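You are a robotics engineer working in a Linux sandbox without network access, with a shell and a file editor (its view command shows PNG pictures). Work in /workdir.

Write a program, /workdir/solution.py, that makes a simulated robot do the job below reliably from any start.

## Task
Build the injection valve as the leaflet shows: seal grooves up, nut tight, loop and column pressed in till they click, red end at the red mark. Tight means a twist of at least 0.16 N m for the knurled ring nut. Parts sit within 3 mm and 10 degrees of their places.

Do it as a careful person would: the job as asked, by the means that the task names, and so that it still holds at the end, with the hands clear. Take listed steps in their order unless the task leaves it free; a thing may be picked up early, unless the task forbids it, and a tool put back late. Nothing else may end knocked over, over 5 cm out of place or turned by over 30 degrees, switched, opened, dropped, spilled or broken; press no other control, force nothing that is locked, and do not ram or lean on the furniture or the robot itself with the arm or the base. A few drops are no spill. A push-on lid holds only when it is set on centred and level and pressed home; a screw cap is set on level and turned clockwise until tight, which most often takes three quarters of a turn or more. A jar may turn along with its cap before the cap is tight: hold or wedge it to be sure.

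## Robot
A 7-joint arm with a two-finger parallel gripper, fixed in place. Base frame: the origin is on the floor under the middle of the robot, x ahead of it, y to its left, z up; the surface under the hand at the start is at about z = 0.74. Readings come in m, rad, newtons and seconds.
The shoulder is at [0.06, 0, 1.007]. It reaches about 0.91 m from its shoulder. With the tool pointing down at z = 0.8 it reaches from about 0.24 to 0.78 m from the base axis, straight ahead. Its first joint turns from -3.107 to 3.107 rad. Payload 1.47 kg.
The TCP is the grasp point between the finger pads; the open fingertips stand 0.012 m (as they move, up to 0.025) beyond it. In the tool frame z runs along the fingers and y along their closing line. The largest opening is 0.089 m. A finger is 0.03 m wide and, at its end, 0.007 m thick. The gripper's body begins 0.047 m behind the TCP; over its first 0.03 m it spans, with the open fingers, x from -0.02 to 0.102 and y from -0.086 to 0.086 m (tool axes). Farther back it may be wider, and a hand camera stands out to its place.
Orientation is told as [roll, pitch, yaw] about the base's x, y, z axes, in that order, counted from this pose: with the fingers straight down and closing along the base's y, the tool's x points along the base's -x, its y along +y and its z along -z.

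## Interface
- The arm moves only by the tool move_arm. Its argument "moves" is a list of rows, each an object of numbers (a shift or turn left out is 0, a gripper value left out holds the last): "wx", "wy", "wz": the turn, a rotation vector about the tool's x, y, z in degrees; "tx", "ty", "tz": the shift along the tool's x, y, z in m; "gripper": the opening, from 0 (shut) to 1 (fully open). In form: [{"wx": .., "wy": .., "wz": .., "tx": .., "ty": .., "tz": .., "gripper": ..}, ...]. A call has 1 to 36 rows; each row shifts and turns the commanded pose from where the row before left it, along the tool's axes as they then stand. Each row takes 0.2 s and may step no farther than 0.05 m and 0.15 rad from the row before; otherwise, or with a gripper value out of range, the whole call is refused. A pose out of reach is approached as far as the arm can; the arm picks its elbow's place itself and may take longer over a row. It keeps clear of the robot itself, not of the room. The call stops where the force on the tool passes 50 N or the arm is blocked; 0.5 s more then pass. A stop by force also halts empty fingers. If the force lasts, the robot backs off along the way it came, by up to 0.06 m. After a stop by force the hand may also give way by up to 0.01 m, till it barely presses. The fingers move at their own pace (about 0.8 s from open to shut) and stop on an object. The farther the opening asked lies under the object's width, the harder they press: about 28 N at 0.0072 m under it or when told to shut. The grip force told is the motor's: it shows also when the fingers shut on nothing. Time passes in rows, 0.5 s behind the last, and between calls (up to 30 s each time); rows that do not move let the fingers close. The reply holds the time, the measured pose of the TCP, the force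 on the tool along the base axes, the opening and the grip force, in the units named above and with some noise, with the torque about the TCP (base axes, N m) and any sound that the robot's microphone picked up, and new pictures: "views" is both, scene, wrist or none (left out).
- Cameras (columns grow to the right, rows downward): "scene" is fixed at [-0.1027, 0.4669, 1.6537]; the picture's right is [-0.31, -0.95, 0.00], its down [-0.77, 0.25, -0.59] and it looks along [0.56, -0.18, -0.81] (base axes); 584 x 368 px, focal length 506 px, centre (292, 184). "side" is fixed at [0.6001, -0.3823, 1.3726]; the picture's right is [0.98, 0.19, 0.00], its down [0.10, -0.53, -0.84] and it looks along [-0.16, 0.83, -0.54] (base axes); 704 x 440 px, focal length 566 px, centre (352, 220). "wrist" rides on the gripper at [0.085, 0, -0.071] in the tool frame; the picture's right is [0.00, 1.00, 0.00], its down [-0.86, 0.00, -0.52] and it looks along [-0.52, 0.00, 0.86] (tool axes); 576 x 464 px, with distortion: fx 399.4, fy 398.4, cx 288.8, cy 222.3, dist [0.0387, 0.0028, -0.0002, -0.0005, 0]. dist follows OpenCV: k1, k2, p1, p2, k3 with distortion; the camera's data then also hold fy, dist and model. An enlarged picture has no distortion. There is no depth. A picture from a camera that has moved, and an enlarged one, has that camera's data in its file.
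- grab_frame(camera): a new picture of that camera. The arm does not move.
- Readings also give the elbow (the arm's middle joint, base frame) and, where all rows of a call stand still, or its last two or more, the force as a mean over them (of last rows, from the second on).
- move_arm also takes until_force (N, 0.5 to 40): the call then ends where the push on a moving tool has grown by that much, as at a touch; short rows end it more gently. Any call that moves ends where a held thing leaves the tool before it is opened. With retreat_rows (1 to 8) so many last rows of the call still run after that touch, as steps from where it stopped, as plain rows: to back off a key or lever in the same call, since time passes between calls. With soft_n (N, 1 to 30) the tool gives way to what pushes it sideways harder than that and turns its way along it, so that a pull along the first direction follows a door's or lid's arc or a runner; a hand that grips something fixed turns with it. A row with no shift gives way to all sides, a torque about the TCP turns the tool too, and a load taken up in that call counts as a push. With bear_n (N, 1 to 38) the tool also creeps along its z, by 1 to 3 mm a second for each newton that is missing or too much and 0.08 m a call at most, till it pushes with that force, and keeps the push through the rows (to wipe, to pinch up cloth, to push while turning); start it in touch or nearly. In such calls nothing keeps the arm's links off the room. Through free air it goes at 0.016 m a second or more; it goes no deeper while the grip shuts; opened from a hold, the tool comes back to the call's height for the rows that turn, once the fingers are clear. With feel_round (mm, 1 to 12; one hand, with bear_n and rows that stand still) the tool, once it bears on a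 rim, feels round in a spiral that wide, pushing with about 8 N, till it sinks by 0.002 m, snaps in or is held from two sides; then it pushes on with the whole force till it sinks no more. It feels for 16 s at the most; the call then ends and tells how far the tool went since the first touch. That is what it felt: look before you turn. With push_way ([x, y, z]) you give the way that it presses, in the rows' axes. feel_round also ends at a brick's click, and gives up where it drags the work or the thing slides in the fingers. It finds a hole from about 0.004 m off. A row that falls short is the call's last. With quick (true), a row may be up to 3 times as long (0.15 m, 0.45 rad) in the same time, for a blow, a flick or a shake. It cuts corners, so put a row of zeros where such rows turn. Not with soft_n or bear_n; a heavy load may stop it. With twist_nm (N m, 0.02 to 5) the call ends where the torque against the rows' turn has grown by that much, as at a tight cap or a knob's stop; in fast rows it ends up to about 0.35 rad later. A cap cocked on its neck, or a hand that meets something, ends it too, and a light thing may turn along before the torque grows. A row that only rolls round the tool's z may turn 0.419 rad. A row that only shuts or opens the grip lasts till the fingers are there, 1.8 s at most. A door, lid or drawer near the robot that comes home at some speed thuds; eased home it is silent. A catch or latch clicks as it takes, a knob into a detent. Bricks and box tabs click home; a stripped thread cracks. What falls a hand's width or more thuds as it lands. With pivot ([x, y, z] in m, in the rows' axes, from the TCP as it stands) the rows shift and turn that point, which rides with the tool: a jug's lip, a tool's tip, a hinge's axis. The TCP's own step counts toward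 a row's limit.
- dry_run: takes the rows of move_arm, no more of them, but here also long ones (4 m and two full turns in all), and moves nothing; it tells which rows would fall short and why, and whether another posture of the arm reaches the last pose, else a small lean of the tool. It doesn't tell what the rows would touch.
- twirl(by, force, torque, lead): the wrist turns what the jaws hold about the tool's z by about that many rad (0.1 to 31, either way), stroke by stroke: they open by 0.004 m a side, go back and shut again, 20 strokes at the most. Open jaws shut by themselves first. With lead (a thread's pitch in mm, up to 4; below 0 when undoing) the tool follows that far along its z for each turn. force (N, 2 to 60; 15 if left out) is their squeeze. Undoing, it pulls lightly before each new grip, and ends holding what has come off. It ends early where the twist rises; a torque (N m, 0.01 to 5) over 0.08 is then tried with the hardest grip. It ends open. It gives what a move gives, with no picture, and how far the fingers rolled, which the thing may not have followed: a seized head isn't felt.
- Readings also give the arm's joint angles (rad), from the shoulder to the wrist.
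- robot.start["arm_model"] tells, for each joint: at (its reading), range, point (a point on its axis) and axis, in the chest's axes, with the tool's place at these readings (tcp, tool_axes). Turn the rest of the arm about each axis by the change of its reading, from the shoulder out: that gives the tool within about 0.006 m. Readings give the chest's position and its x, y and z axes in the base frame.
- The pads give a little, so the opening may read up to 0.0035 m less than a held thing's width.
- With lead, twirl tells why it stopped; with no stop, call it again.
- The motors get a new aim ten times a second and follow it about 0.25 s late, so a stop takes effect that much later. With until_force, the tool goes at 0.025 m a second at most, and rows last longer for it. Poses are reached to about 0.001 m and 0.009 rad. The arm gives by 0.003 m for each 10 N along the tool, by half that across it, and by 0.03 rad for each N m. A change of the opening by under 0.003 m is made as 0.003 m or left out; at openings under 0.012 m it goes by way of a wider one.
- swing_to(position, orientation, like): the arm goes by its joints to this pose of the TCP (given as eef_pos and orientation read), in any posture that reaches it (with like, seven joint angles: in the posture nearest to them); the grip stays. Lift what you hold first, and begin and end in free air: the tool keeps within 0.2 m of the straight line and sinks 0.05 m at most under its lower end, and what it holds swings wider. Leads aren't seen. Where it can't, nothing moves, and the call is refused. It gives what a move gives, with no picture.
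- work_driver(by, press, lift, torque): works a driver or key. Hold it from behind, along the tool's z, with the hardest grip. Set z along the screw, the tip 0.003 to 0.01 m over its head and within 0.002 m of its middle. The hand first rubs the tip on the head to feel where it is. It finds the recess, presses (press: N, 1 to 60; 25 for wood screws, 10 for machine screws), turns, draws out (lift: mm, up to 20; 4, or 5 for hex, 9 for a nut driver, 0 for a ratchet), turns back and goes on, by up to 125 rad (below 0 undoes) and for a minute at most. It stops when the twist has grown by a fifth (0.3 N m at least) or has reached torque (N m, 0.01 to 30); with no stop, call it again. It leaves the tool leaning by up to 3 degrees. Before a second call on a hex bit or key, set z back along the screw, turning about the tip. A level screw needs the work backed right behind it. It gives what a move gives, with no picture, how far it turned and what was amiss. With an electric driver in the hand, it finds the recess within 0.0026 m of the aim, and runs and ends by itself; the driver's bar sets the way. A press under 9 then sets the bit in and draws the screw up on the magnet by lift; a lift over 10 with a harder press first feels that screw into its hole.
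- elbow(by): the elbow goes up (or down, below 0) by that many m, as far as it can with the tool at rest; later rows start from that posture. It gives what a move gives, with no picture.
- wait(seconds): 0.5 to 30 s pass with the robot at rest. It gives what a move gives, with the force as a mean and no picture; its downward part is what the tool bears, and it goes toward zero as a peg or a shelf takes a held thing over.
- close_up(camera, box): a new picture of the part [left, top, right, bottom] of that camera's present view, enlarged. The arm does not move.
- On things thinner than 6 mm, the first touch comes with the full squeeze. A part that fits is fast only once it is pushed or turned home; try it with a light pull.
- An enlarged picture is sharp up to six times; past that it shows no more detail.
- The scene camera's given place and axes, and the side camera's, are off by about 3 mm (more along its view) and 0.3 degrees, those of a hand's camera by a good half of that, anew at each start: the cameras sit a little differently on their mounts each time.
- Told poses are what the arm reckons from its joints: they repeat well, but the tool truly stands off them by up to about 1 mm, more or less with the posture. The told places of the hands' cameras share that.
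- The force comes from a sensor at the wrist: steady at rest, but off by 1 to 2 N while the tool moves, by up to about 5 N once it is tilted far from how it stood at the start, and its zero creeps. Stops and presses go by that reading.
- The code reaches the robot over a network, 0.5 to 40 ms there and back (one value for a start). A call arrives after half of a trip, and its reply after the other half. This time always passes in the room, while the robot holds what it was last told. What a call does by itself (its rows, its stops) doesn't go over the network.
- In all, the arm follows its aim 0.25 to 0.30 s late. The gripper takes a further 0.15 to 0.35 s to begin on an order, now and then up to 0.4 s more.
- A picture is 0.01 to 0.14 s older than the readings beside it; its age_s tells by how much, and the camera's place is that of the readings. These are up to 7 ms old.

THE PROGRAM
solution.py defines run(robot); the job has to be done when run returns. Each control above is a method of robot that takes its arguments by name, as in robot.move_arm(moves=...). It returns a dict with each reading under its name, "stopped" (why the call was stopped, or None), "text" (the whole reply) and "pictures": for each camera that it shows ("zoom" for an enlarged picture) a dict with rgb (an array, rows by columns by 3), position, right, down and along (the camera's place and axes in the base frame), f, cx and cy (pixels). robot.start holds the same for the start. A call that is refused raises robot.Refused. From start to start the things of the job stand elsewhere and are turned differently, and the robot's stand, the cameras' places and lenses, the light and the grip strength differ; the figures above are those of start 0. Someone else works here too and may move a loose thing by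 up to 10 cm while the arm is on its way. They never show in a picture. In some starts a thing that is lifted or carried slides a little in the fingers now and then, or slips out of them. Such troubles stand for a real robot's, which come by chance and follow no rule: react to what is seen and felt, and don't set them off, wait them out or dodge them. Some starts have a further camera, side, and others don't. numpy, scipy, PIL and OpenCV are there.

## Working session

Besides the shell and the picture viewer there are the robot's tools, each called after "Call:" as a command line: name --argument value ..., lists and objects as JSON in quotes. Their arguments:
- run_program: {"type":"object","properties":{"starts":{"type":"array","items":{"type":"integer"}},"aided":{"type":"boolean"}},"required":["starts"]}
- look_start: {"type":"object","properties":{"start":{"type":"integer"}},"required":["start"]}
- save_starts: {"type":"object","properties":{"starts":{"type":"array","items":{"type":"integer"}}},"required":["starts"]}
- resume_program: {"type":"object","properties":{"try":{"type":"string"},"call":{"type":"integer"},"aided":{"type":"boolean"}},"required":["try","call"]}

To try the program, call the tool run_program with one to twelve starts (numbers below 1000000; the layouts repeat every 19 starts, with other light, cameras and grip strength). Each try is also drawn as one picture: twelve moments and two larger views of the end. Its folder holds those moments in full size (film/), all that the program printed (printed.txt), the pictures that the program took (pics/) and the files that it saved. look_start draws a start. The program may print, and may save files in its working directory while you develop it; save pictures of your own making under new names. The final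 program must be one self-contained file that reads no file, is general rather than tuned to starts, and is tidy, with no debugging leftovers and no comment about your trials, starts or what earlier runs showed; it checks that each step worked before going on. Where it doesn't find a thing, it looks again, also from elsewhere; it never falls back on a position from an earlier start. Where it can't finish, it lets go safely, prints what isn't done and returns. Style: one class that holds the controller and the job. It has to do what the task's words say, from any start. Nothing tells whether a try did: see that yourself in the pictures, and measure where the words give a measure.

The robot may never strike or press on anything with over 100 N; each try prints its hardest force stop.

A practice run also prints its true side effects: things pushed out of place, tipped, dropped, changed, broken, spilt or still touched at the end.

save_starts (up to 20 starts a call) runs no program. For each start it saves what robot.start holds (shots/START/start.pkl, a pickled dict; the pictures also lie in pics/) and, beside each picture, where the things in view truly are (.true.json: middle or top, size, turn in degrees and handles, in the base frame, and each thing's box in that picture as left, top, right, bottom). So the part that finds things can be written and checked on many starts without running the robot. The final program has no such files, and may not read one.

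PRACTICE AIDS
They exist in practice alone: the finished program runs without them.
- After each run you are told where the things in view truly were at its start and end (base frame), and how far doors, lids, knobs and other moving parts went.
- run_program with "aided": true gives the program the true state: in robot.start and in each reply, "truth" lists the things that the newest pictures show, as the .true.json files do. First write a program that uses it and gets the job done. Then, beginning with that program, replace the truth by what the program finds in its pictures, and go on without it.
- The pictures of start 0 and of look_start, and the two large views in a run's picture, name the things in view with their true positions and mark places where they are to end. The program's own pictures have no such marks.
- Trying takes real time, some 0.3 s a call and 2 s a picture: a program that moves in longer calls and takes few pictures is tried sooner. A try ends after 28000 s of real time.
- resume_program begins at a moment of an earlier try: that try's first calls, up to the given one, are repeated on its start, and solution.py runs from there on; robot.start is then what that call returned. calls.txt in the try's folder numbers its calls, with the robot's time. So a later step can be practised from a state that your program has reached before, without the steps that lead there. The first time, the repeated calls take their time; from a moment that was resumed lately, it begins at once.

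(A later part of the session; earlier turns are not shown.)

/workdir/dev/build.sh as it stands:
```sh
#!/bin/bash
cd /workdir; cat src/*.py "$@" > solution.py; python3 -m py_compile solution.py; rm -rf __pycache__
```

```bash
cd /workdir && cat src/a_geometry.py src/b_models.py src/f_plan.py
```

```text
"""Build the injection valve.

Every thing is found in the hand camera's pictures by fitting a model of its edges, is
measured again in the fingers, is seated under force control and is checked by sight.
Lengths are in mm, angles in rad, poses are 4 x 4 matrices in the robot's base frame.
"""
import functools
import itertools

import cv2
import numpy as np
from scipy.optimize import least_squares
from scipy.spatial import cKDTree
from scipy.spatial.transform import Rotation

PI = np.pi
UP = np.array([0.0, 0.0, 1.0])
TABLE = 740.0


# ---------------------------------------------------------------- poses

def shift(x=0.0, y=0.0, z=0.0):
    pose = np.eye(4)
    pose[:3, 3] = x, y, z
    return pose


def turn(x=0.0, y=0.0, z=0.0):
    pose = np.eye(4)
    pose[:3, :3] = cv2.Rodrigues(np.array([x, y, z], float))[0]
    return pose


def inverse(pose):
    return np.linalg.inv(pose)


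def apply(pose, points):
    return np.asarray(points, float) @ pose[:3, :3].T + pose[:3, 3]


def rotation_of(pose):
    return Rotation.from_matrix(pose[:3, :3]).as_rotvec()


def angle_between(a, b):
    return np.arctan2(np.linalg.norm(np.cross(a, b)), np.dot(a, b))


def wrap(angle, period=2 * PI):
    return (angle + period / 2) % period - period / 2


def first(pair):
    return pair[0]


def swivel(pose, rotation, pivot):
    """The pose turned about a point by a rotation vector in the outer frame."""
    return shift(*pivot) @ turn(*rotation) @ shift(*-np.asarray(pivot)) @ pose


# ---------------------------------------------------------------- the things
# An edge is a row of point and tangent.  A shape is a cylinder along y (z, radius, y0, y1),
# an upright cylinder (x, y, radius, z0, z1) or a box (x0, x1, y0, y1, z0, z1).

def circle(radius, z, x=0.0, y=0.0, count=48, start=0.0, span=2 * PI):
    a = start + (np.arange(count) + 0.5) * span / count
    return np.c_[x + radius * np.cos(a), y + radius * np.sin(a), z + 0 * a,
                 -np.sin(a), np.cos(a), 0 * a]


def line(a, b, count=5):
    a, b = np.array(a, float), np.array(b, float)
    along = (np.arange(count)[:, None] + 0.8) / (count + 0.6)
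    return np.c_[a + along * (b - a), np.tile((b - a) / np.linalg.norm(b - a), (count, 1))]


def polygon(corners, z, count=5):
    return np.vstack([line((*corners[i - 1], z), (*corners[i], z), count)
                      for i in range(len(corners))])


def rectangle(x0, x1, y0, y1, z, count=5):
    return polygon([(x0, y0), (x1, y0), (x1, y1), (x0, y1)], z, count)


def posts(corners, z0, z1, count=5):
    return np.vstack([line((*c, z0), (*c, z1), count) for c in corners])


def within(shapes, points, grow=0.0):
    x, y, z = points[..., 0], points[..., 1], points[..., 2]
    inside = np.zeros(x.shape, bool)
    for s in shapes:
        level = (z > s[-2] - grow) & (z < s[-1] + grow)
        if len(s) == 4:
            inside |= within([(0, *s)], points[..., [0, 2, 1]], grow)
        elif len(s) == 5:
            inside |= level & ((x - s[0]) ** 2 + (y - s[1]) ** 2 < (s[2] + grow) ** 2)
        else:
            inside |= (level & (x > s[0] - grow) & (x < s[1] + grow)
                       & (y > s[2] - grow) & (y < s[3] + grow))
    return inside


def skin(shapes, pitch=2.5):
    """Points all over the surface of the shapes."""
    def spaced(a, b):
        return np.linspace(a, b, int(np.ceil((b - a) / pitch)) + 1)

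    points = []
    for s in shapes:
        if len(s) == 4:
            points.append(skin([(0, *s)], pitch)[:, [0, 2, 1]])
        elif len(s) == 5:
            rings = [(s[2], z) for z in spaced(s[3], s[4])]
            rings += [(r, z) for r in spaced(0, s[2])[:-1] for z in s[3:]]
            points += [circle(r, z, s[0], s[1], int(2 * PI * r / pitch) + 2)[:, :3]
                       for r, z in rings]
        else:
            for face in range(3):
                axes = [s[2 * i:2 * i + 2] if i == face else spaced(*s[2 * i:2 * i + 2])
                        for i in range(3)]
                points.append(np.stack(np.meshgrid(*axes), -1).reshape(-1, 3))
    return np.vstack(points)


def model(solid, edges=(), marks=(), walls=(), cut=(), rough=0.0):
    """`marks` are the edges that tell how the thing is turned about its own z;
    `walls` are the cylinders whose outlines are seen; `rough` is how ragged its edges are."""
    edges, marks = (np.vstack([np.zeros((0, 6)), *e]) for e in (edges, marks))
    points = skin(solid)
    low, high = points.min(0), points.max(0)
    return dict(solid=solid, cut=cut, walls=walls, marks=marks, skin=points,
                edges=edges[~within(cut, edges[:, :3], -0.15)], middle=(low + high) / 2,
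                radius=np.linalg.norm(points - (low + high) / 2, axis=1).max(), rough=rough)


BOTH = (1, -1)
NOTCHES = [(-2.03, 2.03, 17.1, 30, -1, 40), (-2.03, 2.03, -30, -17.1, -1, 40)]
HEXAGON = [(8.08 * np.cos(a), 8.08 * np.sin(a)) for a in (np.arange(6) + 0.5) * PI / 3]


def notch_edges(top):
    edges = []
    for s in BOTH:
        corners = [(-2.03, s * 21.4), (-2.03, s * 17.1), (2.03, s * 17.1), (2.03, s * 21.4)]
        edges += [line((*a, z), (*b, z), 4) for a, b in zip(corners, corners[1:]) for z in (0, top)]
        edges.append(posts(corners[::3], 0, top))
    return edges


def base_model():
    """The valve's base, from the foot of the valve body's axis; x runs towards the clips."""
    dowels = [(0, s * 19, 1.5, 72.5, 103.4) for s in BOTH]
    edges = [circle(21.15, 72.45), circle(22, 72.2), circle(8.8, 72.45, count=24),
             circle(8.3, 77.6, count=24), circle(7.53, 77.6, count=24),
             circle(6.55, 76.6, count=24), circle(15.45, 45, 100, 24, 32),
             circle(15.45, 58.2, 100, 24, 32), circle(11.55, 57, 100, 24, 32),
             rectangle(45.2, 57.3, -36.8, -15.2, 45, 8)]
    edges += [circle(1.5, 103.4, 0, s * 19, 8) for s in BOTH]
    solid = [(-39, 139, -49, 49, 0, 44.9), (0, 0, 22, 45, 72.2), (0, 0, 8.8, 72, 77.2),
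             (100, 24, 15.45, 45, 58.2), (-58, 158, -12, 12, 0, 6)] + dowels
    for x in (80.1, 104.1):
        x0, x1 = x - 3.87, x + 3.87
        edges += [rectangle(x0, x1, -34.3, -17.7, 45, 4),
                  posts(itertools.product((x0, x1), (-34.3, -17.7)), 45, 58, 4)]
        edges += [line((side, -31.5, 51.6), (side, -20.5, 51.6), 4) for side in (x0, x1)]
        solid.append((x0, x1, -34.3, -17.7, 45, 51.6))
        for y0, y1 in ((-34.3, -31.5), (-20.5, -17.7)):
            edges.append(rectangle(x0, x1, y0, y1, 58, 2))
            solid.append((x0, x1, y0, y1, 45, 58))
    walls = [(0, s * 19, 1.5, z, z + 15) for s in BOTH for z in (73, 88)]
    return model(solid, edges, walls=walls + [(100, 24, 15.45, 45, 58)],
                 cut=[(0, 0, 6.55, 50, 90), (100, 24, 11.55, 45, 90)])


def loop_model():
    fittings = [(s * 10, 0, 4.95, 7, 20) for s in BOTH]
    pins = [(s * 10, 0, 2.5, 0, 7) for s in BOTH]
    edges = [circle(4.95, z, s * 10, 0, 20) for s in BOTH for z in (7, 20)]
    edges += [rectangle(-5.6, 5.6, -4.3, 4.3, z) for z in (55.2, 61.5)]
    edges.append(posts(itertools.product((-5.6, 5.6), (-4.3, 4.3)), 55.2, 61.5, 3))
    edges += [circle(radius, y, 0, 42.5, 32)[:, [0, 2, 1, 3, 5, 4]]
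              for radius in (15.25, 16.75) for y in (-2.7, 2.7)]
    return model(fittings + pins + [(-5.6, 5.6, -4.3, 4.3, 55.2, 61.5), (42.5, 16.75, -2.7, 2.7)],
                 marks=edges, walls=fittings + pins, cut=[(42.5, 15.25, -5, 5)], rough=0.08)


MODELS = dict(
    base=base_model(),
    stand=model([(-57.5, 57.5, -25, 25, 0, 24)],
                [rectangle(-57.5, 57.5, -25, 25, z, 16) for z in (0, 24)]),
    bearing=model(
        [(0, 0, 14.5, 0.5, 7.5), (0, 0, 14, 0, 8)],
        [circle(r, z, count=40) for r, z in ((14, 8), (14.5, 7.5), (10.15, 8), (9.15, 7),
                                             (9.15, 1), (14.5, 0.5))],
        walls=[(0, 0, 14.5, 1, 7)], cut=[(0, 0, 9.15, -1, 9)]),
    rotor=model(
        [(0, 0, 14.5, 22.2, 31.65), (0, 0, 14.15, 22, 32), (0, 0, 6.2, 10, 22),
         (-2, 2, -5.5, 5.5, 0, 10)] + [(s * 9.5, 0, 1.75, 32, 37) for s in BOTH],
        [circle(14.15, 32), circle(14.5, 31.65), circle(14.5, 22.2), circle(6.2, 10, count=20)],
        [circle(1.75, z, s * 9.5, 0, 14) for s in BOTH for z in (32, 37)]
        + [posts(itertools.product((-1.9, 1.9), (-5.4, 5.4)), 0.5, 8, 3)],
        [(0, 0, 14.5, 22.2, 31.6), (0, 0, 6.2, 10, 22)]
        + [(s * 9.5, 0, 1.75, 32, 37) for s in BOTH]),
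    seal=model(
        [(0, 0, 14.5, 0, 8)], [circle(14.5, 8, count=64), circle(14.5, 0)],
        [circle(2.13, z, s * 9.5, 0, 18) for s in BOTH for z in (0, 8)],
        [(0, 0, 14.5, 0, 8)]),
    ring=model(
        [(0, 0, 21.45, 0, 26)],
        [circle(r, z, count=56) for r in (21.45, 15.2) for z in (0, 26)], notch_edges(26),
        [(0, 0, 21.45, 0, 26)], [(0, 0, 15.2, -1, 40)] + NOTCHES),
    stator=model(
        [(0, 0, 21.5, 0, 7), (0, 0, 16.47, 0, 22)],
        [circle(21.5, 0), circle(21.5, 7), circle(16.47, 7), circle(16.47, 22, count=64)],
        [circle(2.95, 22, s * 10, 0, 20) for s in BOTH]
        + [circle(2.95, 22, 0, s * 10, 8) for s in BOTH] + notch_edges(7),
        [(0, 0, 21.5, 0, 7), (0, 0, 16.47, 7, 22)], NOTCHES),
    nut=model(
        [(0, 0, 27.6, 0, 50)],
        [circle(27.6, 49.9, count=97), circle(27.6, 0, count=97), circle(17.2, 49.9, count=67),
         circle(22.5, 0, count=67)],
        walls=[(0, 0, 27.8, 0, 50)], cut=[(0, 0, 17.2, -1, 60), (0, 0, 22.5, -1, 45)], rough=0.2),
    loop=loop_model(),
    column=model(
        [(0, 0, 5, -30, 30), (0, 0, 7.5, 22.35, 35.65), (0, 0, 7.5, -35.65, -22.35)],
        marks=[polygon(HEXAGON, s * z, 3) for s in BOTH for z in (22.35, 35.65)]
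        + [posts(HEXAGON, s * 22.35, s * 35.65, 4) for s in BOTH],
        walls=[(0, 0, 5, z, z + 15) for z in (-22.5, -7.5, 7.5)]),
    vial=model(
        [(0, 0, 11, 0, 33), (0, 0, 8.5, 33, 47), (0, 0, 7.5, 33, 48)],
        [circle(11, 1), circle(11, 33), circle(8.5, 36.1), circle(8.5, 47, count=32),
         circle(7.5, 48, count=32), circle(3.9, 48, count=24)],
        walls=[(0, 0, 11, 1, 17), (0, 0, 11, 17, 33), (0, 0, 8.5, 36, 47)]),
)

FULL_OPENING = 88.9


def fingertip(opening):
    """How far the fingertips stand beyond the TCP; they swing on 55 mm links."""
    return np.sqrt(55.0 ** 2 - (opening / 2 - 9) ** 2) - 30.0


def hand_boxes(opening, shut_to=None):
    """The hand in the tool frame, with the room its fingers sweep in closing."""
    inner = (opening if shut_to is None else shut_to) / 2
    half, tip = opening / 2, max(fingertip(opening), fingertip(2 * inner))
    back = fingertip(opening)
    boxes = [(-26, 33, -54, 54, -80, -47), (-42, 42, -58, 58, -290, -78),
             (-61, -30, -21, 21, -124, -79), (67, 113, -24, 24, -104, -61),
             (30, 80, -10, 10, -133, -85)]
    for width, y0, y1, z0, z1 in ((15.8, inner, half + 7.3, back - 10, tip),
                                  (15.8, inner, half + 14, back - 42, tip - 9),
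                                  (14, inner + 2, half + 24, -60, tip - 40),
                                  (7, inner + 10, half + 37, -70, tip - 54),
                                  (7, inner + 10, half + 50, -85, tip - 61)):
        boxes += [(-width, width, y0, y1, z0, z1), (-width, width, -y1, -y0, z0, z1)]
    return boxes


def hand_model(opening):
    return dict(solid=hand_boxes(opening)[5:], cut=(), middle=np.zeros(3), radius=120)


# ---------------------------------------------------------------- the job's parts and their grips

HALVES = (0, PI)
FLAT, TURNED_OVER = PI / 2, PI
THIN = [(4.5, 2.8), (6, 2), (2, 2)]


def part(label, seat, entry, mate, grips, tilts, turns=None, short=0.0, rights=0.0):
    """seat: its place on the base.  entry: how far above that it first meets anything.
    mate: the thing that takes it.  grips: (place along its axis, how far the fingertips pass
    that).  tilts: the ways it can lie on a table, the usual one first.  turns: the turns about
    its axis that fit (None: any).  short: how far above the seat the fingers leave it.
    rights: the lean from which it safely rights itself."""
    return dict(label=label, seat=seat, entry=entry, mate=mate, grips=grips, tilts=tilts,
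                turns=turns, short=short, rights=rights)


PARTS = dict(
    bearing=part("thrust bearing", shift(z=72.7), 5, "base", THIN, (0, FLAT), rights=0.8),
    rotor=part("rotor shaft", shift(z=58.7), 19, "base", [(27, 3.7), (28.5, 2)],
               (0, FLAT, 1.15, 2.8), HALVES),
    seal=part("rotor seal", shift(z=90.7), 5, "rotor", THIN, (0, FLAT), HALVES, rights=0.8),
    ring=part("stator ring", shift(z=72.7), 31, "base", [(15, 7), (21, 4)], (0, FLAT), HALVES,
              rights=0.5),
    stator=part("stator", shift(z=98.7), 5, "base", [(15, 6), (18, 4), (4, 2.5)],
                (0, 1.89, TURNED_OVER), HALVES, rights=0.7),
    nut=part("ring nut", shift(z=61.7), 59, "stator", [(36, 10), (43, 6), (14, 10)],
             (0, FLAT, TURNED_OVER), short=5.8, rights=0.35),
    loop=part("sample loop", shift(z=113.7), 7, "stator", [(42.5, 8), (42.5, 2), (16.5, 3)],
              (FLAT, 0), HALVES),
    column=part("trap column", shift(92, -26, 56.7) @ turn(y=FLAT), 7, "base",
                [(29, 3.5), (-29, 3.5), (0, 3.5)], (FLAT,), short=5.5),
    vial=part("waste vial", shift(100, 24, 45), 13, "base", [(25, 7), (42, 5), (10, 7)],
              (0, FLAT, TURNED_OVER), rights=0.2))
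REVERSIBLE = dict(bearing=8, ring=26)
FLAT_RINGS = ("bearing", "seal", "ring")
LOOP_IN_STAND = shift(26, 0, 17)
CLICKING = dict(loop=61.5, column=5)
THREAD_PITCH, TIGHT = 2.0, 0.24


def turned_over(height):
    return shift(z=height) @ turn(x=PI)


def squared(held):
    """The turn about a held part's axis that puts the fingers' closing line along y."""
    return turn(z=np.arctan2(held[1, 0], held[1, 1]))


def twins(name, pose, held):
    """The poses of a held part that are as good as this one."""
    if PARTS[name]["turns"] is None:
        turns = HALVES if name == "column" else np.arange(12) * PI / 6
        poses = [pose @ turn(z=a) @ squared(held) for a in turns]
    else:
        poses = [pose @ turn(z=a) for a in PARTS[name]["turns"]]
    if name in REVERSIBLE:
        poses += [p @ turned_over(REVERSIBLE[name]) for p in poses]
    return poses


def grips_of(name, pose):
    """(cost, pose of the part in the tool frame, width) for grips that come down on the part
    in this pose, the most natural ones first."""
    points, axis = MODELS[name]["skin"], pose[:3, 2]
    if abs(axis[2]) > 0.7 or name == "loop":
        angles = np.arange(0, 2 * PI, PI / 2 if name == "loop" else PI / 12)
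        closings = [pose[:3, :3] @ [-np.sin(a), np.cos(a), 0] for a in angles]
        closings = [closing for closing in closings if abs(closing[2]) < 0.8]
    else:
        level = np.cross(UP, axis) / np.linalg.norm(np.cross(UP, axis))
        closings = [apply(turn(*roll * axis), s * level) for roll in (0, 0.35, -0.35) for s in BOTH]
    choices = itertools.product(closings, np.arange(-64, 65, 8), enumerate(PARTS[name]["grips"]),
                                (0, 4, -4, 9, -9, 12, -12, 13.5, -13.5))
    for cost, closing, tilt, (height, depth), aside in sorted(
            ((abs(tilt) / 12 + rank + abs(aside) / 6 + 9 * abs(closing[2]), closing, tilt, grip, aside)
             for closing, tilt, (rank, grip), aside in choices), key=first):
        across = closing @ pose[:3, :3]
        width = 2 * (points[abs(points[:, 2] - height) < 1.5] @ across).max()
        down = closing * closing[2] - UP
        down /= np.linalg.norm(down)
        tool = shift(*apply(pose, [0, 0, height]))
        tool[:3, :3] = np.c_[np.cross(closing, down), closing, down]
        tool = tool @ turn(y=np.radians(tilt)) @ shift(aside, 0, depth - fingertip(width))
        held = inverse(tool) @ pose
        x, y, z = apply(held, points).T
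        touched = (abs(x) < 15) & (z < fingertip(width)) & (abs(y) > width / 2 - 0.25)
        if touched.any() and abs(y[touched]).max() < width / 2 + 0.6 and z.min() > -44 \
                and (name != "loop" or width > 20 or width > 8 and np.ptp(x[touched]) > 9):
            yield cost, held, width


@functools.lru_cache(8)
def box_skin(boxes):
    return skin(boxes, 12)


@functools.lru_cache(8)
def box_corners(boxes):
    return np.array([c for b in boxes for c in itertools.product(b[:2], b[2:4], b[4:])])


def box_gap(boxes, points):
    """The least distance from the points to the hand's boxes, below 0 inside one."""
    points = points[(abs(points - [20, 0, -110]) < [120, 125, 205]).all(1)].astype(np.float32)
    if not len(points):
        return 99.0
    x, y, z = (np.maximum(low[:, None] - values, values - high[:, None]) for values, (low, high)
               in zip(points.T, np.array(boxes, np.float32).T.reshape(3, 2, -1)))
    return float(np.maximum(np.maximum(x, y), z).min())


def cramped(gap):
    """The cost of having only so much room."""
    return np.inf if gap < 1.2 else max(0.0, 6 - gap) ** 2 / 6
```

```bash
cd /workdir && cat dev/hooks.py dev/p_drop.py dev/p_drop1.py dev/ev.sh dev/lg.sh dev/sub.py
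```

```text
# ======== dev hooks
import time as _time, pickle as _pickle
np.set_printoptions(suppress=True, precision=2, linewidth=200)
_B = ValveBuilder
_S = dict(n=0, t0=_time.process_time())
def _p(pose):
    return f"{np.round(pose[:3,3],1)} y{np.degrees(np.arctan2(pose[1,0],pose[0,0])):.1f} t{np.degrees(np.arccos(np.clip(abs(pose[2,2]),0,1))):.1f}"
def _rel(self, pose):
    return _p(inverse(self.places['base']) @ pose) if 'base' in self.places else _p(pose)
def _draw(view, thing, pose, others, tag):
    im = view['rgb'][:, :, ::-1].copy()
    for u, v in outline(thing, pose, view, others)[1]:
        cv2.circle(im, (int((u - .5) * 16), int((v - .5) * 16)), 16, (0, 0, 255), -1, cv2.LINE_AA, 4)
    _S['n'] += 1
    cv2.imwrite(f"o{_S['n']:03d}_{tag}.jpg", im)
    return _S['n']
_polish = polish
def polish(thing, pose, views, doubt, axes=np.eye(3), others=(), rough=0.0):
    out = _polish(thing, pose, views, doubt, axes, others, rough)
    name = [k for k, m in MODELS.items() if m is thing][0]
    n = _draw(views[0], thing, out[0], others, name)
    d = inverse(pose) @ out[0]
    print(f"   o{n} {name} {out[1]:.2f} n{sum(len(m[1]) for m in out[2])} {_p(out[0])} d{np.round(out[0][:3,3]-pose[:3,3],1)}")
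    return out
def _wrap(name, after):
    old = getattr(_B, name)
    def new(self, *a, **k):
        t = _time.process_time()
        out = old(self, *a, **k)
        msg = after(self, out, *a, **k)
        if msg: print(f"[{self.reading['t']:.0f}{' cpu%.0f' % (_time.process_time()-t) if _time.process_time()-t > 1 else ''}] {name.replace('note', '')} {msg}")
        return out
    setattr(_B, name, new)
def _state(self):
    r = self.reading
    h = f" part {_rel(self, self.tool @ self.held)}" if self.holding else f" tool {_p(self.tool)}"
    return f"F{np.array(r['ft_force'])} T{np.round(r['torque'],3).tolist()} w{self.width:.1f}{h}"
def _note(self, out, reading, *a):
    _S['calls'] = _S.get('calls', 0) + 1
    extra = [l for l in reading['text'].split('\n') if not l.startswith(('t:', 'eef_pos', 'orientation', 'ft_force', 'torque', 'width', 'finger_force', 'joint angles', 'elbow', 'chest', 'joints allow', 'mean force', 'stops so far'))]
    extra = ' | '.join(l for l in extra if l.strip())
    extra = extra.split('; the commanded')[0].replace('the force on the tool changed by as much as was asked', 'FORCE')
    if extra or self.holding or self.width < 2: return f"{_state(self)} :: {extra[:260]}"
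_wrap('note', _note)
_tl = lambda p: f"{np.degrees(np.arccos(np.clip(-p[2,2],-1,1)))*np.sign(p[2,0]):.0f}"
_wrap('shove', lambda s, o, n: f"{n} {_p(s.tool)}")
_wrap('choose_grip', lambda s, o, n: f"{n} NONE" if o is None else f"{n} {'DETOUR ' + _p(o['goal']) if o['detour'] else 'direct'} tilt {_tl(s.places[n] @ inverse(o['held']))}>{_tl(o['goal'] @ inverse(o['held']))} open {o['opening']:.0f} held {_p(o['held'])}")
_NAMES = dict(bearing='thrust bearing', rotor='rotor shaft', seal='rotor seal', ring='stator ring', stator='stator', nut='knurled ring nut', loop='sample loop', column='trap column', vial='waste vial', stand='valve parts stand')
def _err(name, pose):
    tr = _S.get('truth') or []
    tr = tr.get('things', []) if isinstance(tr, dict) else tr
    for t in tr:
        if t['name'] == _NAMES.get(name):
            return f" ERR{np.round(apply(pose, MODELS[name]['middle']) - 1000 * np.array(t['centre']), 1)} true y{t['yaw']} t{t.get('tilt')}"
    return ''
_view_of = view_of
class _Spy:
    def __init__(s, r): s.r = r
    def __getattr__(s, k):
        f = getattr(s.r, k)
        if k not in ('close_up', 'grab_frame'): return f
        def g(**kw):
            o = f(**kw); _S['truth'] = o.get('truth'); return o
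        return g
_wrap('survey', lambda s, o: '; '.join(f"{k} {_p(v)}" for k, v in s.places.items()))
_wrap('search', lambda s, o, n: f"{n} {_p(s.places[n])} up{s.places[n][2,2]:.1f}" + _err(n, s.places[n]))
_wrap('calibrate', lambda s, o: f"mount {s.mount[:3,3]} {1000*rotation_of(s.mount)} base {_p(s.places['base'])}")
_wrap('measure_held', lambda s, o, *a, **k: f"held {_p(s.held)}" + _err(s.holding, s.tool @ s.held))
_wrap('inspect', lambda s, o, n: f"{n} " + (str(np.round(s.offset(n, s.places[n]), 2)) + _err(n, s.places[n]) if n in s.places else 'lost'))
_wrap("drift_of", lambda s, o, m, *a: f"{m} {np.round((o @ s.seat(m))[:2,3]-s.seat(m)[:2,3],2)} yaw{np.degrees(rotation_of(o)[2]):.1f}")
_wrap('press_home', lambda s, o, *a: f"{s.clicked} {_state(s)}")
_wrap('put_down', lambda s, o, *a: "put down")
def _done(s, o, step, *a):
    _pickle.dump({k: v for k, v in s.__dict__.items() if k not in ('robot', 'overhead', 'first_view')} | dict(overhead=[{k: v[k] for k in ('camera', 'told', 'f', 'centre', 'size', 'clutter', 'station')} for v in s.overhead]), open(f"state_{s.reading['t']:.0f}.pkl", 'wb'))
    return f"=== {a} {o}" if a else None
_wrap('attempt', _done)
for _n in ('survey', 'calibrate', 'install', 'free_hand'):
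    getattr(_B, _n).__name__ = _n
_run = run
def run(robot):
    import contextlib, traceback
    with open('log.txt', 'w') as f, contextlib.redirect_stdout(f):
        try: _run(_Spy(robot))
        except Exception: traceback.print_exc(file=f); raise
    print(' | '.join(l.strip() for l in open('log.txt') if l[0] not in '[ ')[:900])

# ======== dev: forced drops
_R = np.random.default_rng(int(abs(1e6 * 1)))
_follow = _B.follow
def _drop_follow(self, poses, opening=None, trust=0.4, **o):
    if _S.get('drop') and self.holding and trust == 0.7 and len(poses) > 3:
        _S['drop'] = False
        k = int(_R.integers(1, len(poses)))
        _follow(self, poses[:max(k - 2, 0)] or [self.aim], None, trust)
        print(f"[{self.reading['t']:.0f}] FORCED DROP {self.holding} {k}/{len(poses)}")
        _follow(self, poses[max(k - 2, 0):k + 2], self.held_width + 14, trust)
        self.last_seen[self.holding], self.holding = self.tool @ self.held, None
        raise RuntimeError("forced drop")
    return _follow(self, poses, opening, trust, **o)
_B.follow = _drop_follow
_mo = _B.make_out
def _make_out(self, name, key, view, pixel):
    t = _time.process_time(); out = _mo(self, name, key, view, pixel)
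    print(f"   make_out {name} {key[0]} {pixel.round()} {out[0]:.2f} cpu{_time.process_time()-t:.0f}" + (_err(name, out[1]) if out[1] is not None else ''))
    return out
_B.make_out = _make_out
_wrap('pin_down', lambda s, o, n, p: f"{n} {o} from" + _err(n, p))
def _build(self):
    global _R
    _R = np.random.default_rng(int(abs(self.robot.start['eef_pos'][0] * 1e5)) + SEED)
    self.survey(); self.calibrate()
    bad = set()
    for name in list(_R.permutation(list(PARTS))) + list(_R.permutation(list(PARTS))):
        name = str(name)
        if name in bad: continue
        def carry(name):
            self.fetch(name); _S['drop'] = True
            self.hover(self.seat_goals(name), PARTS[name]['entry'] + 9)
        def regain(name):
            if self.holding or self.fetch(name):
                self.free_hand(); self.search(name)
        self.attempt(carry, name); _S['drop'] = False
        for k in range(3):
            if self.attempt(regain, name): break
        else:
            bad.add(name); self.attempt(self.free_hand)
        if self.reading['t'] > 1500: break
    print('bad', bad)
_B.build = _build
SEED = 1
#!/bin/bash
# ev.sh run [from] [lines] : events only
sed -n "/${2:-survey}/,\$p" /workdir/runs/$1/log.txt | grep -v "^   o\|^   make\| :: $\|stopped in row [0-9]*: FORCE$\|attempt ===\|measure_held\|drift_of\|put_down\|pin_down.*True\|survey\|calibrate" | sed 's/ T\[[^]]*\]//; s/ open [0-9]* held.*//; s/choose_grip/grip/; s/  */ /g' | cut -c1-140 | head -n ${3:-100}
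#!/bin/bash
# lg.sh run from-pattern lines
sed -n "/$2/,\$p" /workdir/runs/$1/log.txt | grep -v "${4:-^   o}" | cut -c1-210 | head -n $3
def sub(p,a,b):
    p='/workdir/src/'+{'a':'a_geometry','b':'b_models','c':'c_fit','d':'d_find','e':'e_arm','f':'f_plan','g':'g_job'}[p]+'.py'
    s=open(p).read(); assert s.count(a)==1,(p,s.count(a),a); open(p,'w').write(s.replace(a,b))
def swap(name,new,p='g'):
    """replace a whole def (method or function)"""
    import re
    p='/workdir/src/'+{'a':'a_geometry','b':'b_models','c':'c_fit','d':'d_find','e':'e_arm','f':'f_plan','g':'g_job'}[p]+'.py'
    L=open(p).read().split('\n')
    i=[k for k,l in enumerate(L) if re.match(r'\s*def '+name+r'\(',l)]; assert len(i)==1,(name,i); i=i[0]
    ind=len(L[i])-len(L[i].lstrip()); j=i+1
    while j<len(L) and (not L[j].strip() or len(L[j])-len(L[j].lstrip())>ind): j+=1
    while not L[j-1].strip(): j-=1
    L[i:j+(0 if new else 1)]=new.strip('\n').split('\n') if new else []
    open(p,'w').write('\n'.join(L))
```

```bash
cd /workdir && cat src/c_fit.py src/d_find.py src/e_arm.py
```

```text
# ---------------------------------------------------------------- fitting models to pictures

DIRECTIONS = 8
RAY_STEPS = np.cumsum(np.linspace(0.4, 2.4, 64))


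def told_camera(picture):
    axes = Rotation.from_matrix(np.c_[picture["right"], picture["down"], picture["along"]])
    return shift(*1000 * np.asarray(picture["position"])) @ turn(*axes.as_rotvec())


def view_of(picture, mount=np.eye(4)):
    """A picture without distortion, with its camera corrected by `mount`."""
    rgb, f = np.ascontiguousarray(picture["rgb"]), picture["f"]
    centre = np.array([picture["cx"], picture["cy"]], float)
    if picture.get("dist") is not None:
        lens = np.array([[f, 0, centre[0] - 0.5], [0, picture.get("fy", f), centre[1] - 0.5],
                         [0, 0, 1]])
        plain = lens.copy()
        plain[1, 1] = f
        rgb = cv2.undistort(rgb, lens, np.asarray(picture["dist"], float), None, plain)
    told = told_camera(picture)
    return dict(rgb=rgb, f=f, centre=centre, told=told, camera=told @ mount,
                size=np.array(rgb.shape[1::-1]),
                tone=cv2.GaussianBlur(np.sqrt(rgb.astype(np.float32) / 255), (0, 0), 0.8))


def project(view, points):
    """Pixels of the points, and the mm that a pixel covers there."""
    local = (points - view["camera"][:3, 3]) @ view["camera"][:3, :3]
    scale = np.maximum(local[..., 2:], 1.0) / view["f"]
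    return local[..., :2] / scale + view["centre"], scale[..., 0]


def cast(view, pixel, height):
    """Where the ray through a pixel meets a level plane."""
    ray = view["camera"][:3, :3] @ np.append((pixel - view["centre"]) / view["f"], 1)
    eye = view["camera"][:3, 3]
    return eye + ray * (height - eye[2]) / min(ray[2], -1e-3)


def in_picture(view, pixels, border=3):
    return ((pixels > border) & (pixels < view["size"] - border)).all(-1)


def hidden(points, eye, things):
    """Which of the points lie behind any of the (model, pose) things, seen from the eye."""
    rays = eye - points
    rays /= np.linalg.norm(rays, axis=1)[:, None]
    blocked = np.zeros(len(points), bool)
    for thing, pose in things:
        offset = apply(pose, thing["middle"]) - points
        ahead = (offset * rays).sum(1)
        half = np.sqrt(np.maximum(thing["radius"] ** 2 - (offset ** 2).sum(1) + ahead ** 2, 0))
        near = np.flatnonzero(~blocked & (half > 0) & (ahead + half > 0))
        if len(near):
            steps = np.maximum(ahead - half, 0)[near, None] + RAY_STEPS * max(
                1.0, thing["radius"] / 60)
            local = (apply(inverse(pose), points[near])[:, None].astype(np.float32)
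                     + ((rays[near] @ pose[:3, :3])[:, None] * steps[..., None]).astype(np.float32))
            blocked[near] = (within(thing["solid"], local, -0.1)
                             & ~within(thing["cut"], local, 0.1)).any(1)
    return blocked


def outline(thing, pose, view, others=(), only_marks=False):
    """The edges that the view shows of a thing: points, pixels, normals and mm per pixel."""
    eye = view["camera"][:3, 3]
    edges = [thing["marks"]]
    if not only_marks:
        edges.append(thing["edges"])
        ex, ey, _ = apply(inverse(pose), eye)
        for x, y, radius, z0, z1 in thing["walls"]:
            facing = np.arctan2(ey - y, ex - x)
            aside = np.arccos(min(radius / max(np.hypot(ex - x, ey - y), 1e-6), 1))
            edges.append(posts([(x + radius * np.cos(a), y + radius * np.sin(a))
                                for a in (facing - aside, facing + aside)], z0, z1,
                               int(np.clip((z1 - z0) / 1.5, 3, 12))))
    edges = np.vstack(edges)
    points = apply(pose, edges[:, :3])
    pixels, scale = project(view, points)
    tangents = (project(view, points + 0.1 * edges[:, 3:] @ pose[:3, :3].T)[0] - pixels)
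    length = np.linalg.norm(tangents, axis=1)
    seen = in_picture(view, pixels) & (length * scale > 0.025)
    seen[seen] = ~hidden(points[seen], eye, [(thing, pose), *others])
    normals = tangents[seen][:, ::-1] * [-1, 1] / length[seen, None]
    return points[seen], pixels[seen], normals, scale[seen]


def edge_distances(view):
    """For each of several directions, every pixel's distance to an edge running that way."""
    if "distances" not in view:
        gx, gy = (cv2.Sobel(view["tone"], -1, *order, scale=1 / 8) for order in ((1, 0), (0, 1)))
        xx, xy, yy = ((a * b).sum(2) for a, b in ((gx, gx), (gx, gy), (gy, gy)))
        way = 0.5 * np.arctan2(2 * xy, xx - yy)
        strength = np.sqrt(0.5 * (xx + yy + np.hypot(xx - yy, 2 * xy)))
        view["floor"] = floor = max(0.006, 2.6 * float(np.median(strength)))
        dx, dy = ((strength * f(way) * 2e4).astype(np.int16) for f in (np.cos, np.sin))
        found = cv2.Canny(dx, dy, floor * 2e4, floor * 4e4, L2gradient=True) > 0
        view["distances"] = np.stack([cv2.distanceTransform(
            (~(found & (abs(wrap(way - k * PI / DIRECTIONS, PI)) < 0.36))).astype(np.uint8),
            cv2.DIST_L2, 3) for k in range(DIRECTIONS)])
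    return view["distances"]


def edge_match(view, pixels, normals, blur):
    """From 0 to 1 for each pixel: how near it is to an edge that runs its way."""
    way = np.round(np.arctan2(normals[..., 1], normals[..., 0]) * DIRECTIONS / PI).astype(int)
    at = np.clip(pixels.astype(np.int32), 0, view["size"] - 1)
    distance = edge_distances(view)[way % DIRECTIONS, at[..., 1], at[..., 0]]
    return 1 / (1 + (distance / blur) ** 2)


def sweep(thing, pose, view, reach, axes=np.eye(3)[:2], others=(), blur=0.45):
    """Slide the thing along two axes to where its edges match best: (score, pose)."""
    points, pixels, normals, scale = outline(thing, pose, view, others)
    if len(points) < 15:
        return 0.0, pose
    pick = slice(None, None, 1 + len(points) // 200)
    points, pixels, normals, scale = points[pick], pixels[pick], normals[pick], scale[pick]
    rates = np.stack([project(view, points + axis)[0] - pixels for axis in axes])
    best, pitch = np.zeros(2), max(1.5 * blur, reach / 16)
    for span, step in ((reach, pitch), (pitch, pitch / 3)):
        ticks = np.arange(-round(span / step), round(span / step) + 1) * step
        moves = best + np.stack(np.meshgrid(ticks, ticks), -1).reshape(-1, 2)
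        scores = edge_match(view, pixels + np.tensordot(moves, rates, 1), normals,
                            np.maximum(max(0.7 * step, blur) / scale, 1.0)).mean(1)
        best = moves[scores.argmax()]
    return scores.max(), shift(*best @ axes) @ pose


def tumble(thing, pose, view, others):
    """Tip the thing this way and that for as long as its edges match better."""
    for step, blur in ((0.16, 1.0), (0.08, 0.6), (0.04, 0.4)):
        score, pose = sweep(thing, pose, view, 4, others=others, blur=blur)
        for _ in range(4):
            middle = apply(pose, thing["middle"])
            best = max((sweep(thing, swivel(pose, s * step * axis, middle), view, 3,
                              others=others, blur=blur)
                        for axis in pose[:3, :3].T for s in BOTH), key=first)
            if best[0] <= score:
                break
            score, pose = best
    return score, pose


def spin(thing, pose, view, angles, others=()):
    """Turn the thing about its own axis to where its marks match best."""
    def score(angle):
        _, pixels, normals, scale = outline(thing, pose @ turn(z=angle), view, others, True)
        return (edge_match(view, pixels, normals, np.maximum(0.4 / scale, 1)) - 0.3).sum()

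    return pose @ turn(z=max(angles, key=score))


def edge_offsets(view, pixels, normals, scale, reach):
    """Along each normal: the offsets (mm) and strengths of the picture's clearest edges."""
    edge_distances(view)
    steps = np.arange(-(int(reach / np.median(scale)) + 4), int(reach / np.median(scale)) + 5.0)
    across = pixels[:, None] + steps[:, None] * normals[:, None] - 0.5
    tangents = (normals[:, ::-1] * [1, -1])[:, None]
    profile = sum(cv2.remap(view["tone"], (across + k * tangents).astype(np.float32), None,
                            cv2.INTER_LINEAR, borderMode=cv2.BORDER_REPLICATE)
                  for k in (-1.5, 0, 1.5)) / 3
    slope = np.linalg.norm(profile[:, 2:] - profile[:, :-2], axis=2) / 2
    before, here, after = slope[:, :-2], slope[:, 1:-1], slope[:, 2:]
    peaks = np.where((here >= before) & (here > after) & (here > view["floor"]), here, 0)
    offsets = steps[2:-2] + 0.5 * (before - after) / np.minimum(before - 2 * here + after, -1e-9)
    order = np.argsort(-peaks, axis=1)[:, :5]
    peaks = np.take_along_axis(peaks, order, 1)
    offsets = np.take_along_axis(offsets, order, 1) * scale[:, None]
    return np.where(peaks > 0, offsets, 99.0), np.minimum(peaks / (3 * view["floor"]), 1)


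def polish(thing, pose, views, doubt, axes=np.eye(3), others=(), rough=0.0):
    """Refine a pose that is nearly right, from many small trial offsets.

    `doubt` tells how far it may be off: three shifts along and three turns about the columns
    of `axes`.  Gives the pose, the share of its edges that were found, and those edges.
    """
    doubt = np.maximum(np.asarray(doubt, float), 1e-6)
    moved, share, matches = np.zeros(6), 0.0, []
    random = np.random.default_rng(0)
    for reach, starts in ((2.2, 40), (1.2, 24), (0.6, 1)):
        pivot = apply(pose, thing["middle"])
        sights = [outline(thing, pose, view, others) for view in views]
        sights = [(view, *sight) for view, sight in zip(views, sights) if len(sight[0])]
        if sum(len(sight[1]) for sight in sights) < 15:
            return pose, 0.0, []
        rates, offsets, strengths = [], [], []
        for view, points, pixels, normals, scale in sights:
            motions = [*axes.T, *(np.cross(axis, points - pivot) / 30 for axis in axes.T)]
            rates.append(np.stack([((project(view, points + 0.1 * m)[0] - pixels) * normals).sum(1)
                                   * scale * 10 for m in motions], 1) * [1, 1, 1, 30, 30, 30])
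            found = edge_offsets(view, pixels, normals, scale, reach + rough)
            offsets.append(found[0])
            strengths.append(found[1])
        rates, offsets, strengths = np.vstack(rates) * doubt, np.vstack(offsets), np.vstack(strengths)
        fine = np.maximum(0.08 + rough, 0.45 * np.concatenate([sight[4] for sight in sights]))
        # Trial offsets are drawn so that they move the outline about equally in all ways.
        spread = np.linalg.inv(rates.T @ rates / len(rates) / (reach / 7) ** 2 + np.eye(6))
        trials = random.standard_normal((starts, 6)) @ np.linalg.cholesky(spread).T
        trials[0] = 0
        for width in (3, 3, 2, 2, 1.5, 1, 1, 1):
            errors = offsets - (trials @ rates.T)[..., None]
            fits = strengths / (1 + (errors / (width * fine[:, None])) ** 2)
            nearest = fits.argmax(2)[..., None]
            errors, fits = (np.take_along_axis(a, nearest, 2)[..., 0] for a in (errors, fits))
            weights = fits ** 2 / (width * fine) ** 2 / 4
            normal = (rates.T * weights[:, None]) @ rates + np.eye(6)
            pull = (weights * errors) @ rates - trials - moved
            trials = trials + np.linalg.solve(normal, pull[..., None])[..., 0]
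        best = (fits.sum(1) / 4 - ((trials + moved) ** 2).sum(1)).argmax()
        moved += trials[best]
        step = trials[best] * doubt
        good = abs(errors[best]) < 2 * fine
        share, matches, at = good.mean(), [], 0
        for view, points, pixels, normals, scale in sights:
            rows = slice(at, at + len(points))
            at += len(points)
            hit = np.take_along_axis(offsets[rows], nearest[best, rows], 1) / scale[:, None]
            keep = good[rows]
            matches.append((view, apply(inverse(pose), points[keep]),
                            (pixels + hit * normals)[keep], normals[keep]))
        pose = shift(*axes @ step[:3]) @ swivel(pose, axes @ step[3:], pivot)
    return pose, share, matches


def calibrate(pose, sights):
    """The hand camera's mounting error and a fixed thing's pose, from its edges as matched
    from several stations.  Each station may be a little off as well."""
    def unpack(x):
        return shift(*x[:3]) @ turn(*x[3:6]), shift(*x[6:9]) @ pose @ turn(z=x[9])

    def errors(x):
        mount, thing = unpack(x)
        out = [x[:3] / 2.0, x[3:6] / 0.004, [(thing[2, 3] - TABLE) / 0.5]]
        for slack, matches in zip(x[10:].reshape(-1, 6), sights):
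            out += [slack[:3] / 0.25, slack[3:] / 0.0006]
            for view, points, pixels, normals in matches:
                camera = view["told"] @ mount @ shift(*slack[:3]) @ turn(*slack[3:])
                seen, scale = project(dict(view, camera=camera), apply(thing, points))
                out.append(((seen - pixels) * normals).sum(1) * scale / 0.3)
        return np.concatenate(out)

    return unpack(least_squares(errors, np.zeros(10 + 6 * len(sights)), x_scale="jac").x)


# ---------------------------------------------------------------- spotting things by colour

# For each thing, patches that it bears: colour, middle, least and most area in mm^2.
KEYS = dict(
    base=[("red", (51.2, -26, 45), 130, 480)],
    stand=[("yellow", (26, 0, 78), 40, 330)],
    bearing=[("yellow", (0, 0, 5), 150, 900), ("pale", (0, 0, 5), 150, 900)],
    rotor=[("dot", (9.5, 0, 35), 3, 60), ("busy", (0, 0, 22), 250, 2600)],
    seal=[("orange", (0, 0, 5), 150, 1100)],
    ring=[("blue", (0, 0, 15), 400, 2600)],
    stator=[("dot", (10, 0, 22), 3, 60), ("busy", (0, 0, 10), 400, 3200)],
    nut=[("black", (0, 0, 50), 250, 1500), ("dark", (0, 0, 25), 1500, 6000)],
    loop=[("yellow", (0, 0, 58), 30, 330)],
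    column=[("red", (0, 0, -29), 100, 480)],
    vial=[("pink", (0, 0, 48), 12, 130), ("brown", (0, 0, 17), 150, 1200)])


def colour_masks(view):
    if "masks" not in view:
        smooth = cv2.GaussianBlur(view["rgb"].astype(np.float32) / 255, (0, 0), 0.6)
        hue, richness, light = cv2.split(cv2.cvtColor(smooth, cv2.COLOR_RGB2HSV))
        around = cv2.morphologyEx(light, cv2.MORPH_CLOSE, np.ones((9, 9)))
        level, hue = np.median(light), wrap(hue, 360)
        slope = np.hypot(*(abs(cv2.Sobel(view["tone"], -1, *order, scale=1 / 8)).max(2)
                           for order in ((1, 0), (0, 1))))
        view["masks"] = dict(
            red=(abs(hue + 2) < 14) & (richness > 0.48) & (light > 0.55 * level),
            orange=(abs(hue - 24) < 12) & (richness > 0.33) & (light > 0.5 * level),
            yellow=(abs(hue - 50) < 18) & (richness > 0.36) & (light > 0.3 * level),
            pale=(abs(hue - 55) < 25) & (richness > 0.14),
            pink=(abs(hue - 3) < 20) & (richness > 0.16) & (light > 0.7 * level),
            blue=(abs(hue + 143) < 20) & (richness > 0.42),
            brown=(abs(hue - 8) < 28) & (richness > 0.3) & (light < 0.75 * level),
            black=light < 0.16 * level, dark=light < 0.55 * level,
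            bold=(light < 0.62 * level) | (richness > 0.36) | (slope > 0.03),
            busy=cv2.morphologyEx((slope > 0.016).astype(np.uint8), cv2.MORPH_CLOSE,
                                  np.ones((9, 9))) > 0,
            dot=(light < 0.72 * around) & (around > 0.55 * level) & (richness < 0.35))
    return view["masks"]


def patches(view, colour, least, most, covered):
    """The middles of the patches of a colour that have about such an area."""
    mask = (colour_masks(view)[colour] & ~covered).astype(np.uint8)
    _, _, stats, middles = cv2.connectedComponentsWithStats(mask)
    found = []
    for (_, _, width, tall, area), middle in zip(stats[1:], middles[1:] + 0.5):
        scale = project(view, cast(view, middle, TABLE + 30))[1]
        if least < area * scale ** 2 < most and max(width, tall) * scale < 2.2 * most ** 0.5:
            found.append(middle)
    return found


def wheel(thing, pose, view, pivot, angles, blur):
    """Turn the thing about the upright through a pivot to where its edges match best."""
    points, _, normals, scale = outline(thing, pose, view)
    if len(points) < 15:
        return pose
    pixels = np.stack([project(view, apply(swivel(np.eye(4), a * UP, pivot), points))[0]
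                       for a in angles])
    turned = (normals @ [1, 1j]) * np.exp(-1j * np.asarray(angles))[:, None]
    scores = edge_match(view, pixels, np.stack([turned.real, turned.imag], -1), blur / scale)
    scores = (scores * in_picture(view, pixels)).sum(1)
    return swivel(pose, angles[scores.argmax()] * UP, pivot)


@functools.lru_cache(None)
def resting(name, lie):
    """The thing on the plane z = 0, lying with its axis at a tilt and rolled about that axis."""
    pose = turn(y=lie[0]) @ turn(z=PI / 2 + lie[1])
    return shift(z=-apply(pose, MODELS[name]["skin"])[:, 2].min()) @ pose


def guesses(name, lie, view, key, point, blur=0.45):
    """(score, pose) for the ways in which the thing can lie like that with one of its
    keys at the point.  A small patch tells the key's place closely, a large one roughly."""
    thing, rest = MODELS[name], resting(name, lie)
    pose = shift(*point - apply(rest, key[1])) @ rest
    if key[3] < 500:
        pose = wheel(thing, pose, view, point, np.arange(0, 2 * PI, 0.05), 2.0)
        return [sweep(thing, pose, view, 4, blur=blur)]
    return [sweep(thing, swivel(pose, angle * UP, point), view, 10, blur=blur)
            for angle in np.linspace(0, 2 * PI, 1 + int(20 * abs(np.sin(lie[0]))), endpoint=False)]


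def distinct(found, least):
    """The poses among (score, pose) that score enough, the best first, without near doubles."""
    kept = []
    for score, pose in sorted(found, key=first, reverse=True):
        ends = apply(pose, [[0, 0, 0], [0, 0, 30]])
        if score >= least and all(abs(ends - before).max() > 8 for before in kept):
            kept.append(ends)
            yield pose


def unchanged(view, before):
    """The pixels that look as they did in an earlier view from about the same place."""
    corners = np.array([[0, 0], [1, 0], [1, 1], [0, 1]]) * view["size"]
    were = project(before, np.stack([cast(view, corner, TABLE) for corner in corners]))[0]
    warp = cv2.getPerspectiveTransform(*((p - 0.5).astype(np.float32) for p in (were, corners)))
    old = cv2.warpPerspective(before["tone"], warp, tuple(view["size"].tolist()))
    low, high = (f(old, np.ones((3, 3))) for f in (cv2.erode, cv2.dilate))
    changed = (np.maximum(low - view["tone"], view["tone"] - high).max(2) > 0.045).astype(np.uint8)
    changed = cv2.morphologyEx(changed, cv2.MORPH_OPEN, np.ones((2, 2)))
    return cv2.dilate(changed, np.ones((11, 11))) == 0


def grooved(view, pose):
    """Whether the face of a seal that is uppermost in this pose shows the dark grooves."""
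    rings = np.stack([circle(radius, 8)[:, :3] for radius in np.arange(3.5, 7, 0.25)])
    pixels = project(view, apply(pose, rings))[0]
    red = cv2.remap(view["tone"], (pixels - 0.5).astype(np.float32), None, cv2.INTER_LINEAR)[..., 0]
    return (red.min(0) < 0.85 * np.percentile(red, 80)).mean() > 0.2


def facing(name, view, pose):
    """The pose, turned end for end if the seal's grooves or the column's red end ask for it."""
    if name == "seal" and abs(pose[2, 2]) > 0.7:
        pose = pose if pose[2, 2] > 0 else pose @ turned_over(8)
        return pose if grooved(view, pose) else pose @ turned_over(8)
    if name == "column":
        pixels = project(view, apply(pose, [[0, 0, -29], [0, 0, 29]]))[0]
        if in_picture(view, pixels).all():
            redness = [view["tone"][v, u] @ [1, -1, 0] for u, v in pixels.astype(int)]
            return pose if redness[0] > redness[1] - 0.1 else pose @ turned_over(0)
    return pose


def shadow_of(view, things, grow):
    """The pixels that the (model, pose) things cover, with a rim of so many pixels."""
    mask = np.zeros(view["rgb"].shape[:2], np.uint8)
    for thing, pose in things:
        for shape in thing["solid"]:
            pixels = project(view, apply(pose, skin([shape], 12)))[0]
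            cv2.fillConvexPoly(mask, cv2.convexHull(np.clip(pixels, -4e3, 4e3).astype(np.int32)), 1)
    return cv2.dilate(mask, np.ones((2 * grow + 1,) * 2, np.uint8)) > 0


def clutter_map(view, known, fingers):
    """Each pixel's distance to anything strange; NaN where the picture doesn't tell."""
    blind = shadow_of(view, fingers, 6)
    blind[:10] = blind[-10:] = blind[:, :12] = blind[:, -12:] = True
    strange = colour_masks(view)["bold"] & ~blind & ~shadow_of(view, known, 6)
    strange = cv2.morphologyEx(strange.astype(np.uint8), cv2.MORPH_CLOSE, np.ones((13, 13)))
    strange = cv2.morphologyEx(strange, cv2.MORPH_OPEN, np.ones((4, 4)))
    return np.where(blind, np.nan, cv2.distanceTransform(1 - strange, cv2.DIST_L2, 3)
                    - cv2.distanceTransform(strange, cv2.DIST_L2, 3))


def clutter_gap(views, points):
    """How far the points keep from strange things: a point is clear if any view sees past it.
    The higher a point, the less the views from above can say against it."""
    points = points[points[:, 2] < TABLE + 140]
    gaps = np.full(len(points), -np.inf)
    for view in views:
        pixels, scale = project(view, points)
        seen = in_picture(view, pixels)
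        u, v = pixels[seen].astype(int).T
        gaps[seen] = np.fmax(gaps[seen], view["clutter"][v, u] * scale[seen])
    gaps += 0.6 * np.maximum(points[:, 2] - TABLE - 85, 0)
    return gaps[np.isfinite(gaps)].min(initial=99.0)


# ---------------------------------------------------------------- the arm

LEVEL_TOOL = np.diag([-1.0, 1.0, -1.0, 1.0])
CAMERA = np.array([85.0, 0.0, -71.0])
CAMERA_SLANT = np.radians(31.2)
WRIST, REACH, BENT_ELBOW = (0, 0, -247), 725, 0.66


def tool_pose(reading):
    pose = shift(*1000 * np.asarray(reading["eef_pos"]))
    pose[:3, :3] = Rotation.from_euler("xyz", reading["orientation"]).as_matrix()
    return pose @ LEVEL_TOOL


def arm_of(start):
    told, chest = start["arm_model"], np.eye(4)
    chest[:3, :3] = np.transpose(start["chest axes"])
    chest[:3, 3] = 1000 * np.asarray(start["chest position"])
    axes = np.asarray(told["axis"]) @ chest[:3, :3].T
    return dict(at=np.array(start["joint angles"]), range=np.array(told["range"]),
                points=apply(chest, 1000 * np.asarray(told["point"])), tool=tool_pose(start),
                axes=axes / np.linalg.norm(axes, axis=1)[:, None])


def forward(arm, joints):
    """The tool's pose at these joint angles, and its Jacobian."""
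    rotation, origin, points, axes = np.eye(3), np.zeros(3), [], []
    for point, axis, angle in zip(arm["points"], arm["axes"], joints - arm["at"]):
        points.append(rotation @ point + origin)
        axes.append(rotation @ axis)
        rotation = rotation @ cv2.Rodrigues(axis * angle)[0]
        origin = points[-1] - rotation @ point
    pose = shift(*origin)
    pose[:3, :3] = rotation
    pose = pose @ arm["tool"]
    return pose, np.vstack([np.cross(axes, pose[:3, 3] - points).T, np.transpose(axes)])


def posture(arm, pose, spare=0.05):
    """Joint angles that reach the pose with the elbow up and room to spare, or None."""
    shoulder = arm["points"][1]
    if np.linalg.norm(apply(pose, WRIST) - shoulder) > REACH:
        return None
    joints = np.array([np.arctan2(*(pose[:3, 3] - shoulder)[1::-1]), 0.4, 0, 1.4, 0, 1.34, 0])
    across = forward(arm, joints)[0][:3, :3].T @ pose[:3, 0]
    joints[6] = np.arctan2(across[1], across[0])
    weights = np.repeat([0.001, 0.3], 3)
    for _ in range(20):
        reached, jacobian = forward(arm, joints)
        error = weights * np.r_[pose[:3, 3] - reached[:3, 3], rotation_of(pose @ inverse(reached))]
        if np.linalg.norm(error) < 3e-4:
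            joints[6] = wrap(joints[6])
            inside = (joints > arm["range"][:, 0] + spare) & (joints < arm["range"][:, 1] - spare)
            return joints if inside.all() and joints[3] > BENT_ELBOW + spare else None
        jacobian = jacobian * weights[:, None] * [1, 1, 0, 1, 1, 1, 1]
        step = jacobian.T @ np.linalg.solve(jacobian @ jacobian.T + 1e-4 * np.eye(6), error)
        joints += step * min(1, 0.4 / abs(step).max())
        joints[3] = max(joints[3], 0.5)
    return None


def between(start, end, pitch, angle=0.135, roll=None):
    """Poses from the start (left out) to the end.  With `roll`, the tool gets there by
    turning about that far round its own z, even if the other way round is shorter."""
    axis = np.cross(start[:3, 2], end[:3, 2])
    lean = axis * angle_between(start[:3, 2], end[:3, 2]) / max(np.linalg.norm(axis), 1e-12)
    across = (turn(*lean) @ start)[:3, :3].T @ end[:3, 0]
    twist = np.arctan2(across[1], across[0])
    if roll is not None:
        twist = roll + wrap(twist - roll)
    way = end[:3, 3] - start[:3, 3]
    count = 1 + int(max(np.linalg.norm(way) / pitch, np.hypot(np.linalg.norm(lean), twist) / angle))
    return [shift(*k * way) @ swivel(start, k * lean, start[:3, 3]) @ turn(z=k * twist)
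            for k in np.arange(1, count + 1) / count]


def rows_through(start, poses):
    rows = []
    for before, pose in zip([start, *poses], poses):
        step = inverse(before) @ pose
        numbers = np.r_[step[:3, 3] / 1000, np.degrees(rotation_of(step))]
        rows.append(dict(zip(("tx", "ty", "tz", "wx", "wy", "wz"), numbers.tolist())))
    return rows


def station(point, distance, bearing, elevation):
    """The tool pose whose camera looks at a point from that bearing, so steeply down."""
    pose = turn(z=bearing + PI) @ turn(y=elevation + CAMERA_SLANT - PI / 2) @ LEVEL_TOOL
    eye = point + distance * np.r_[np.cos(elevation) * np.array([np.cos(bearing), np.sin(bearing)]),
                                   np.sin(elevation)]
    return shift(*eye) @ pose @ shift(*-CAMERA)
```

```bash
cd /workdir && dev/build.sh dev/hooks.py && wc -l solution.py
```

```text
1760 solution.py
```

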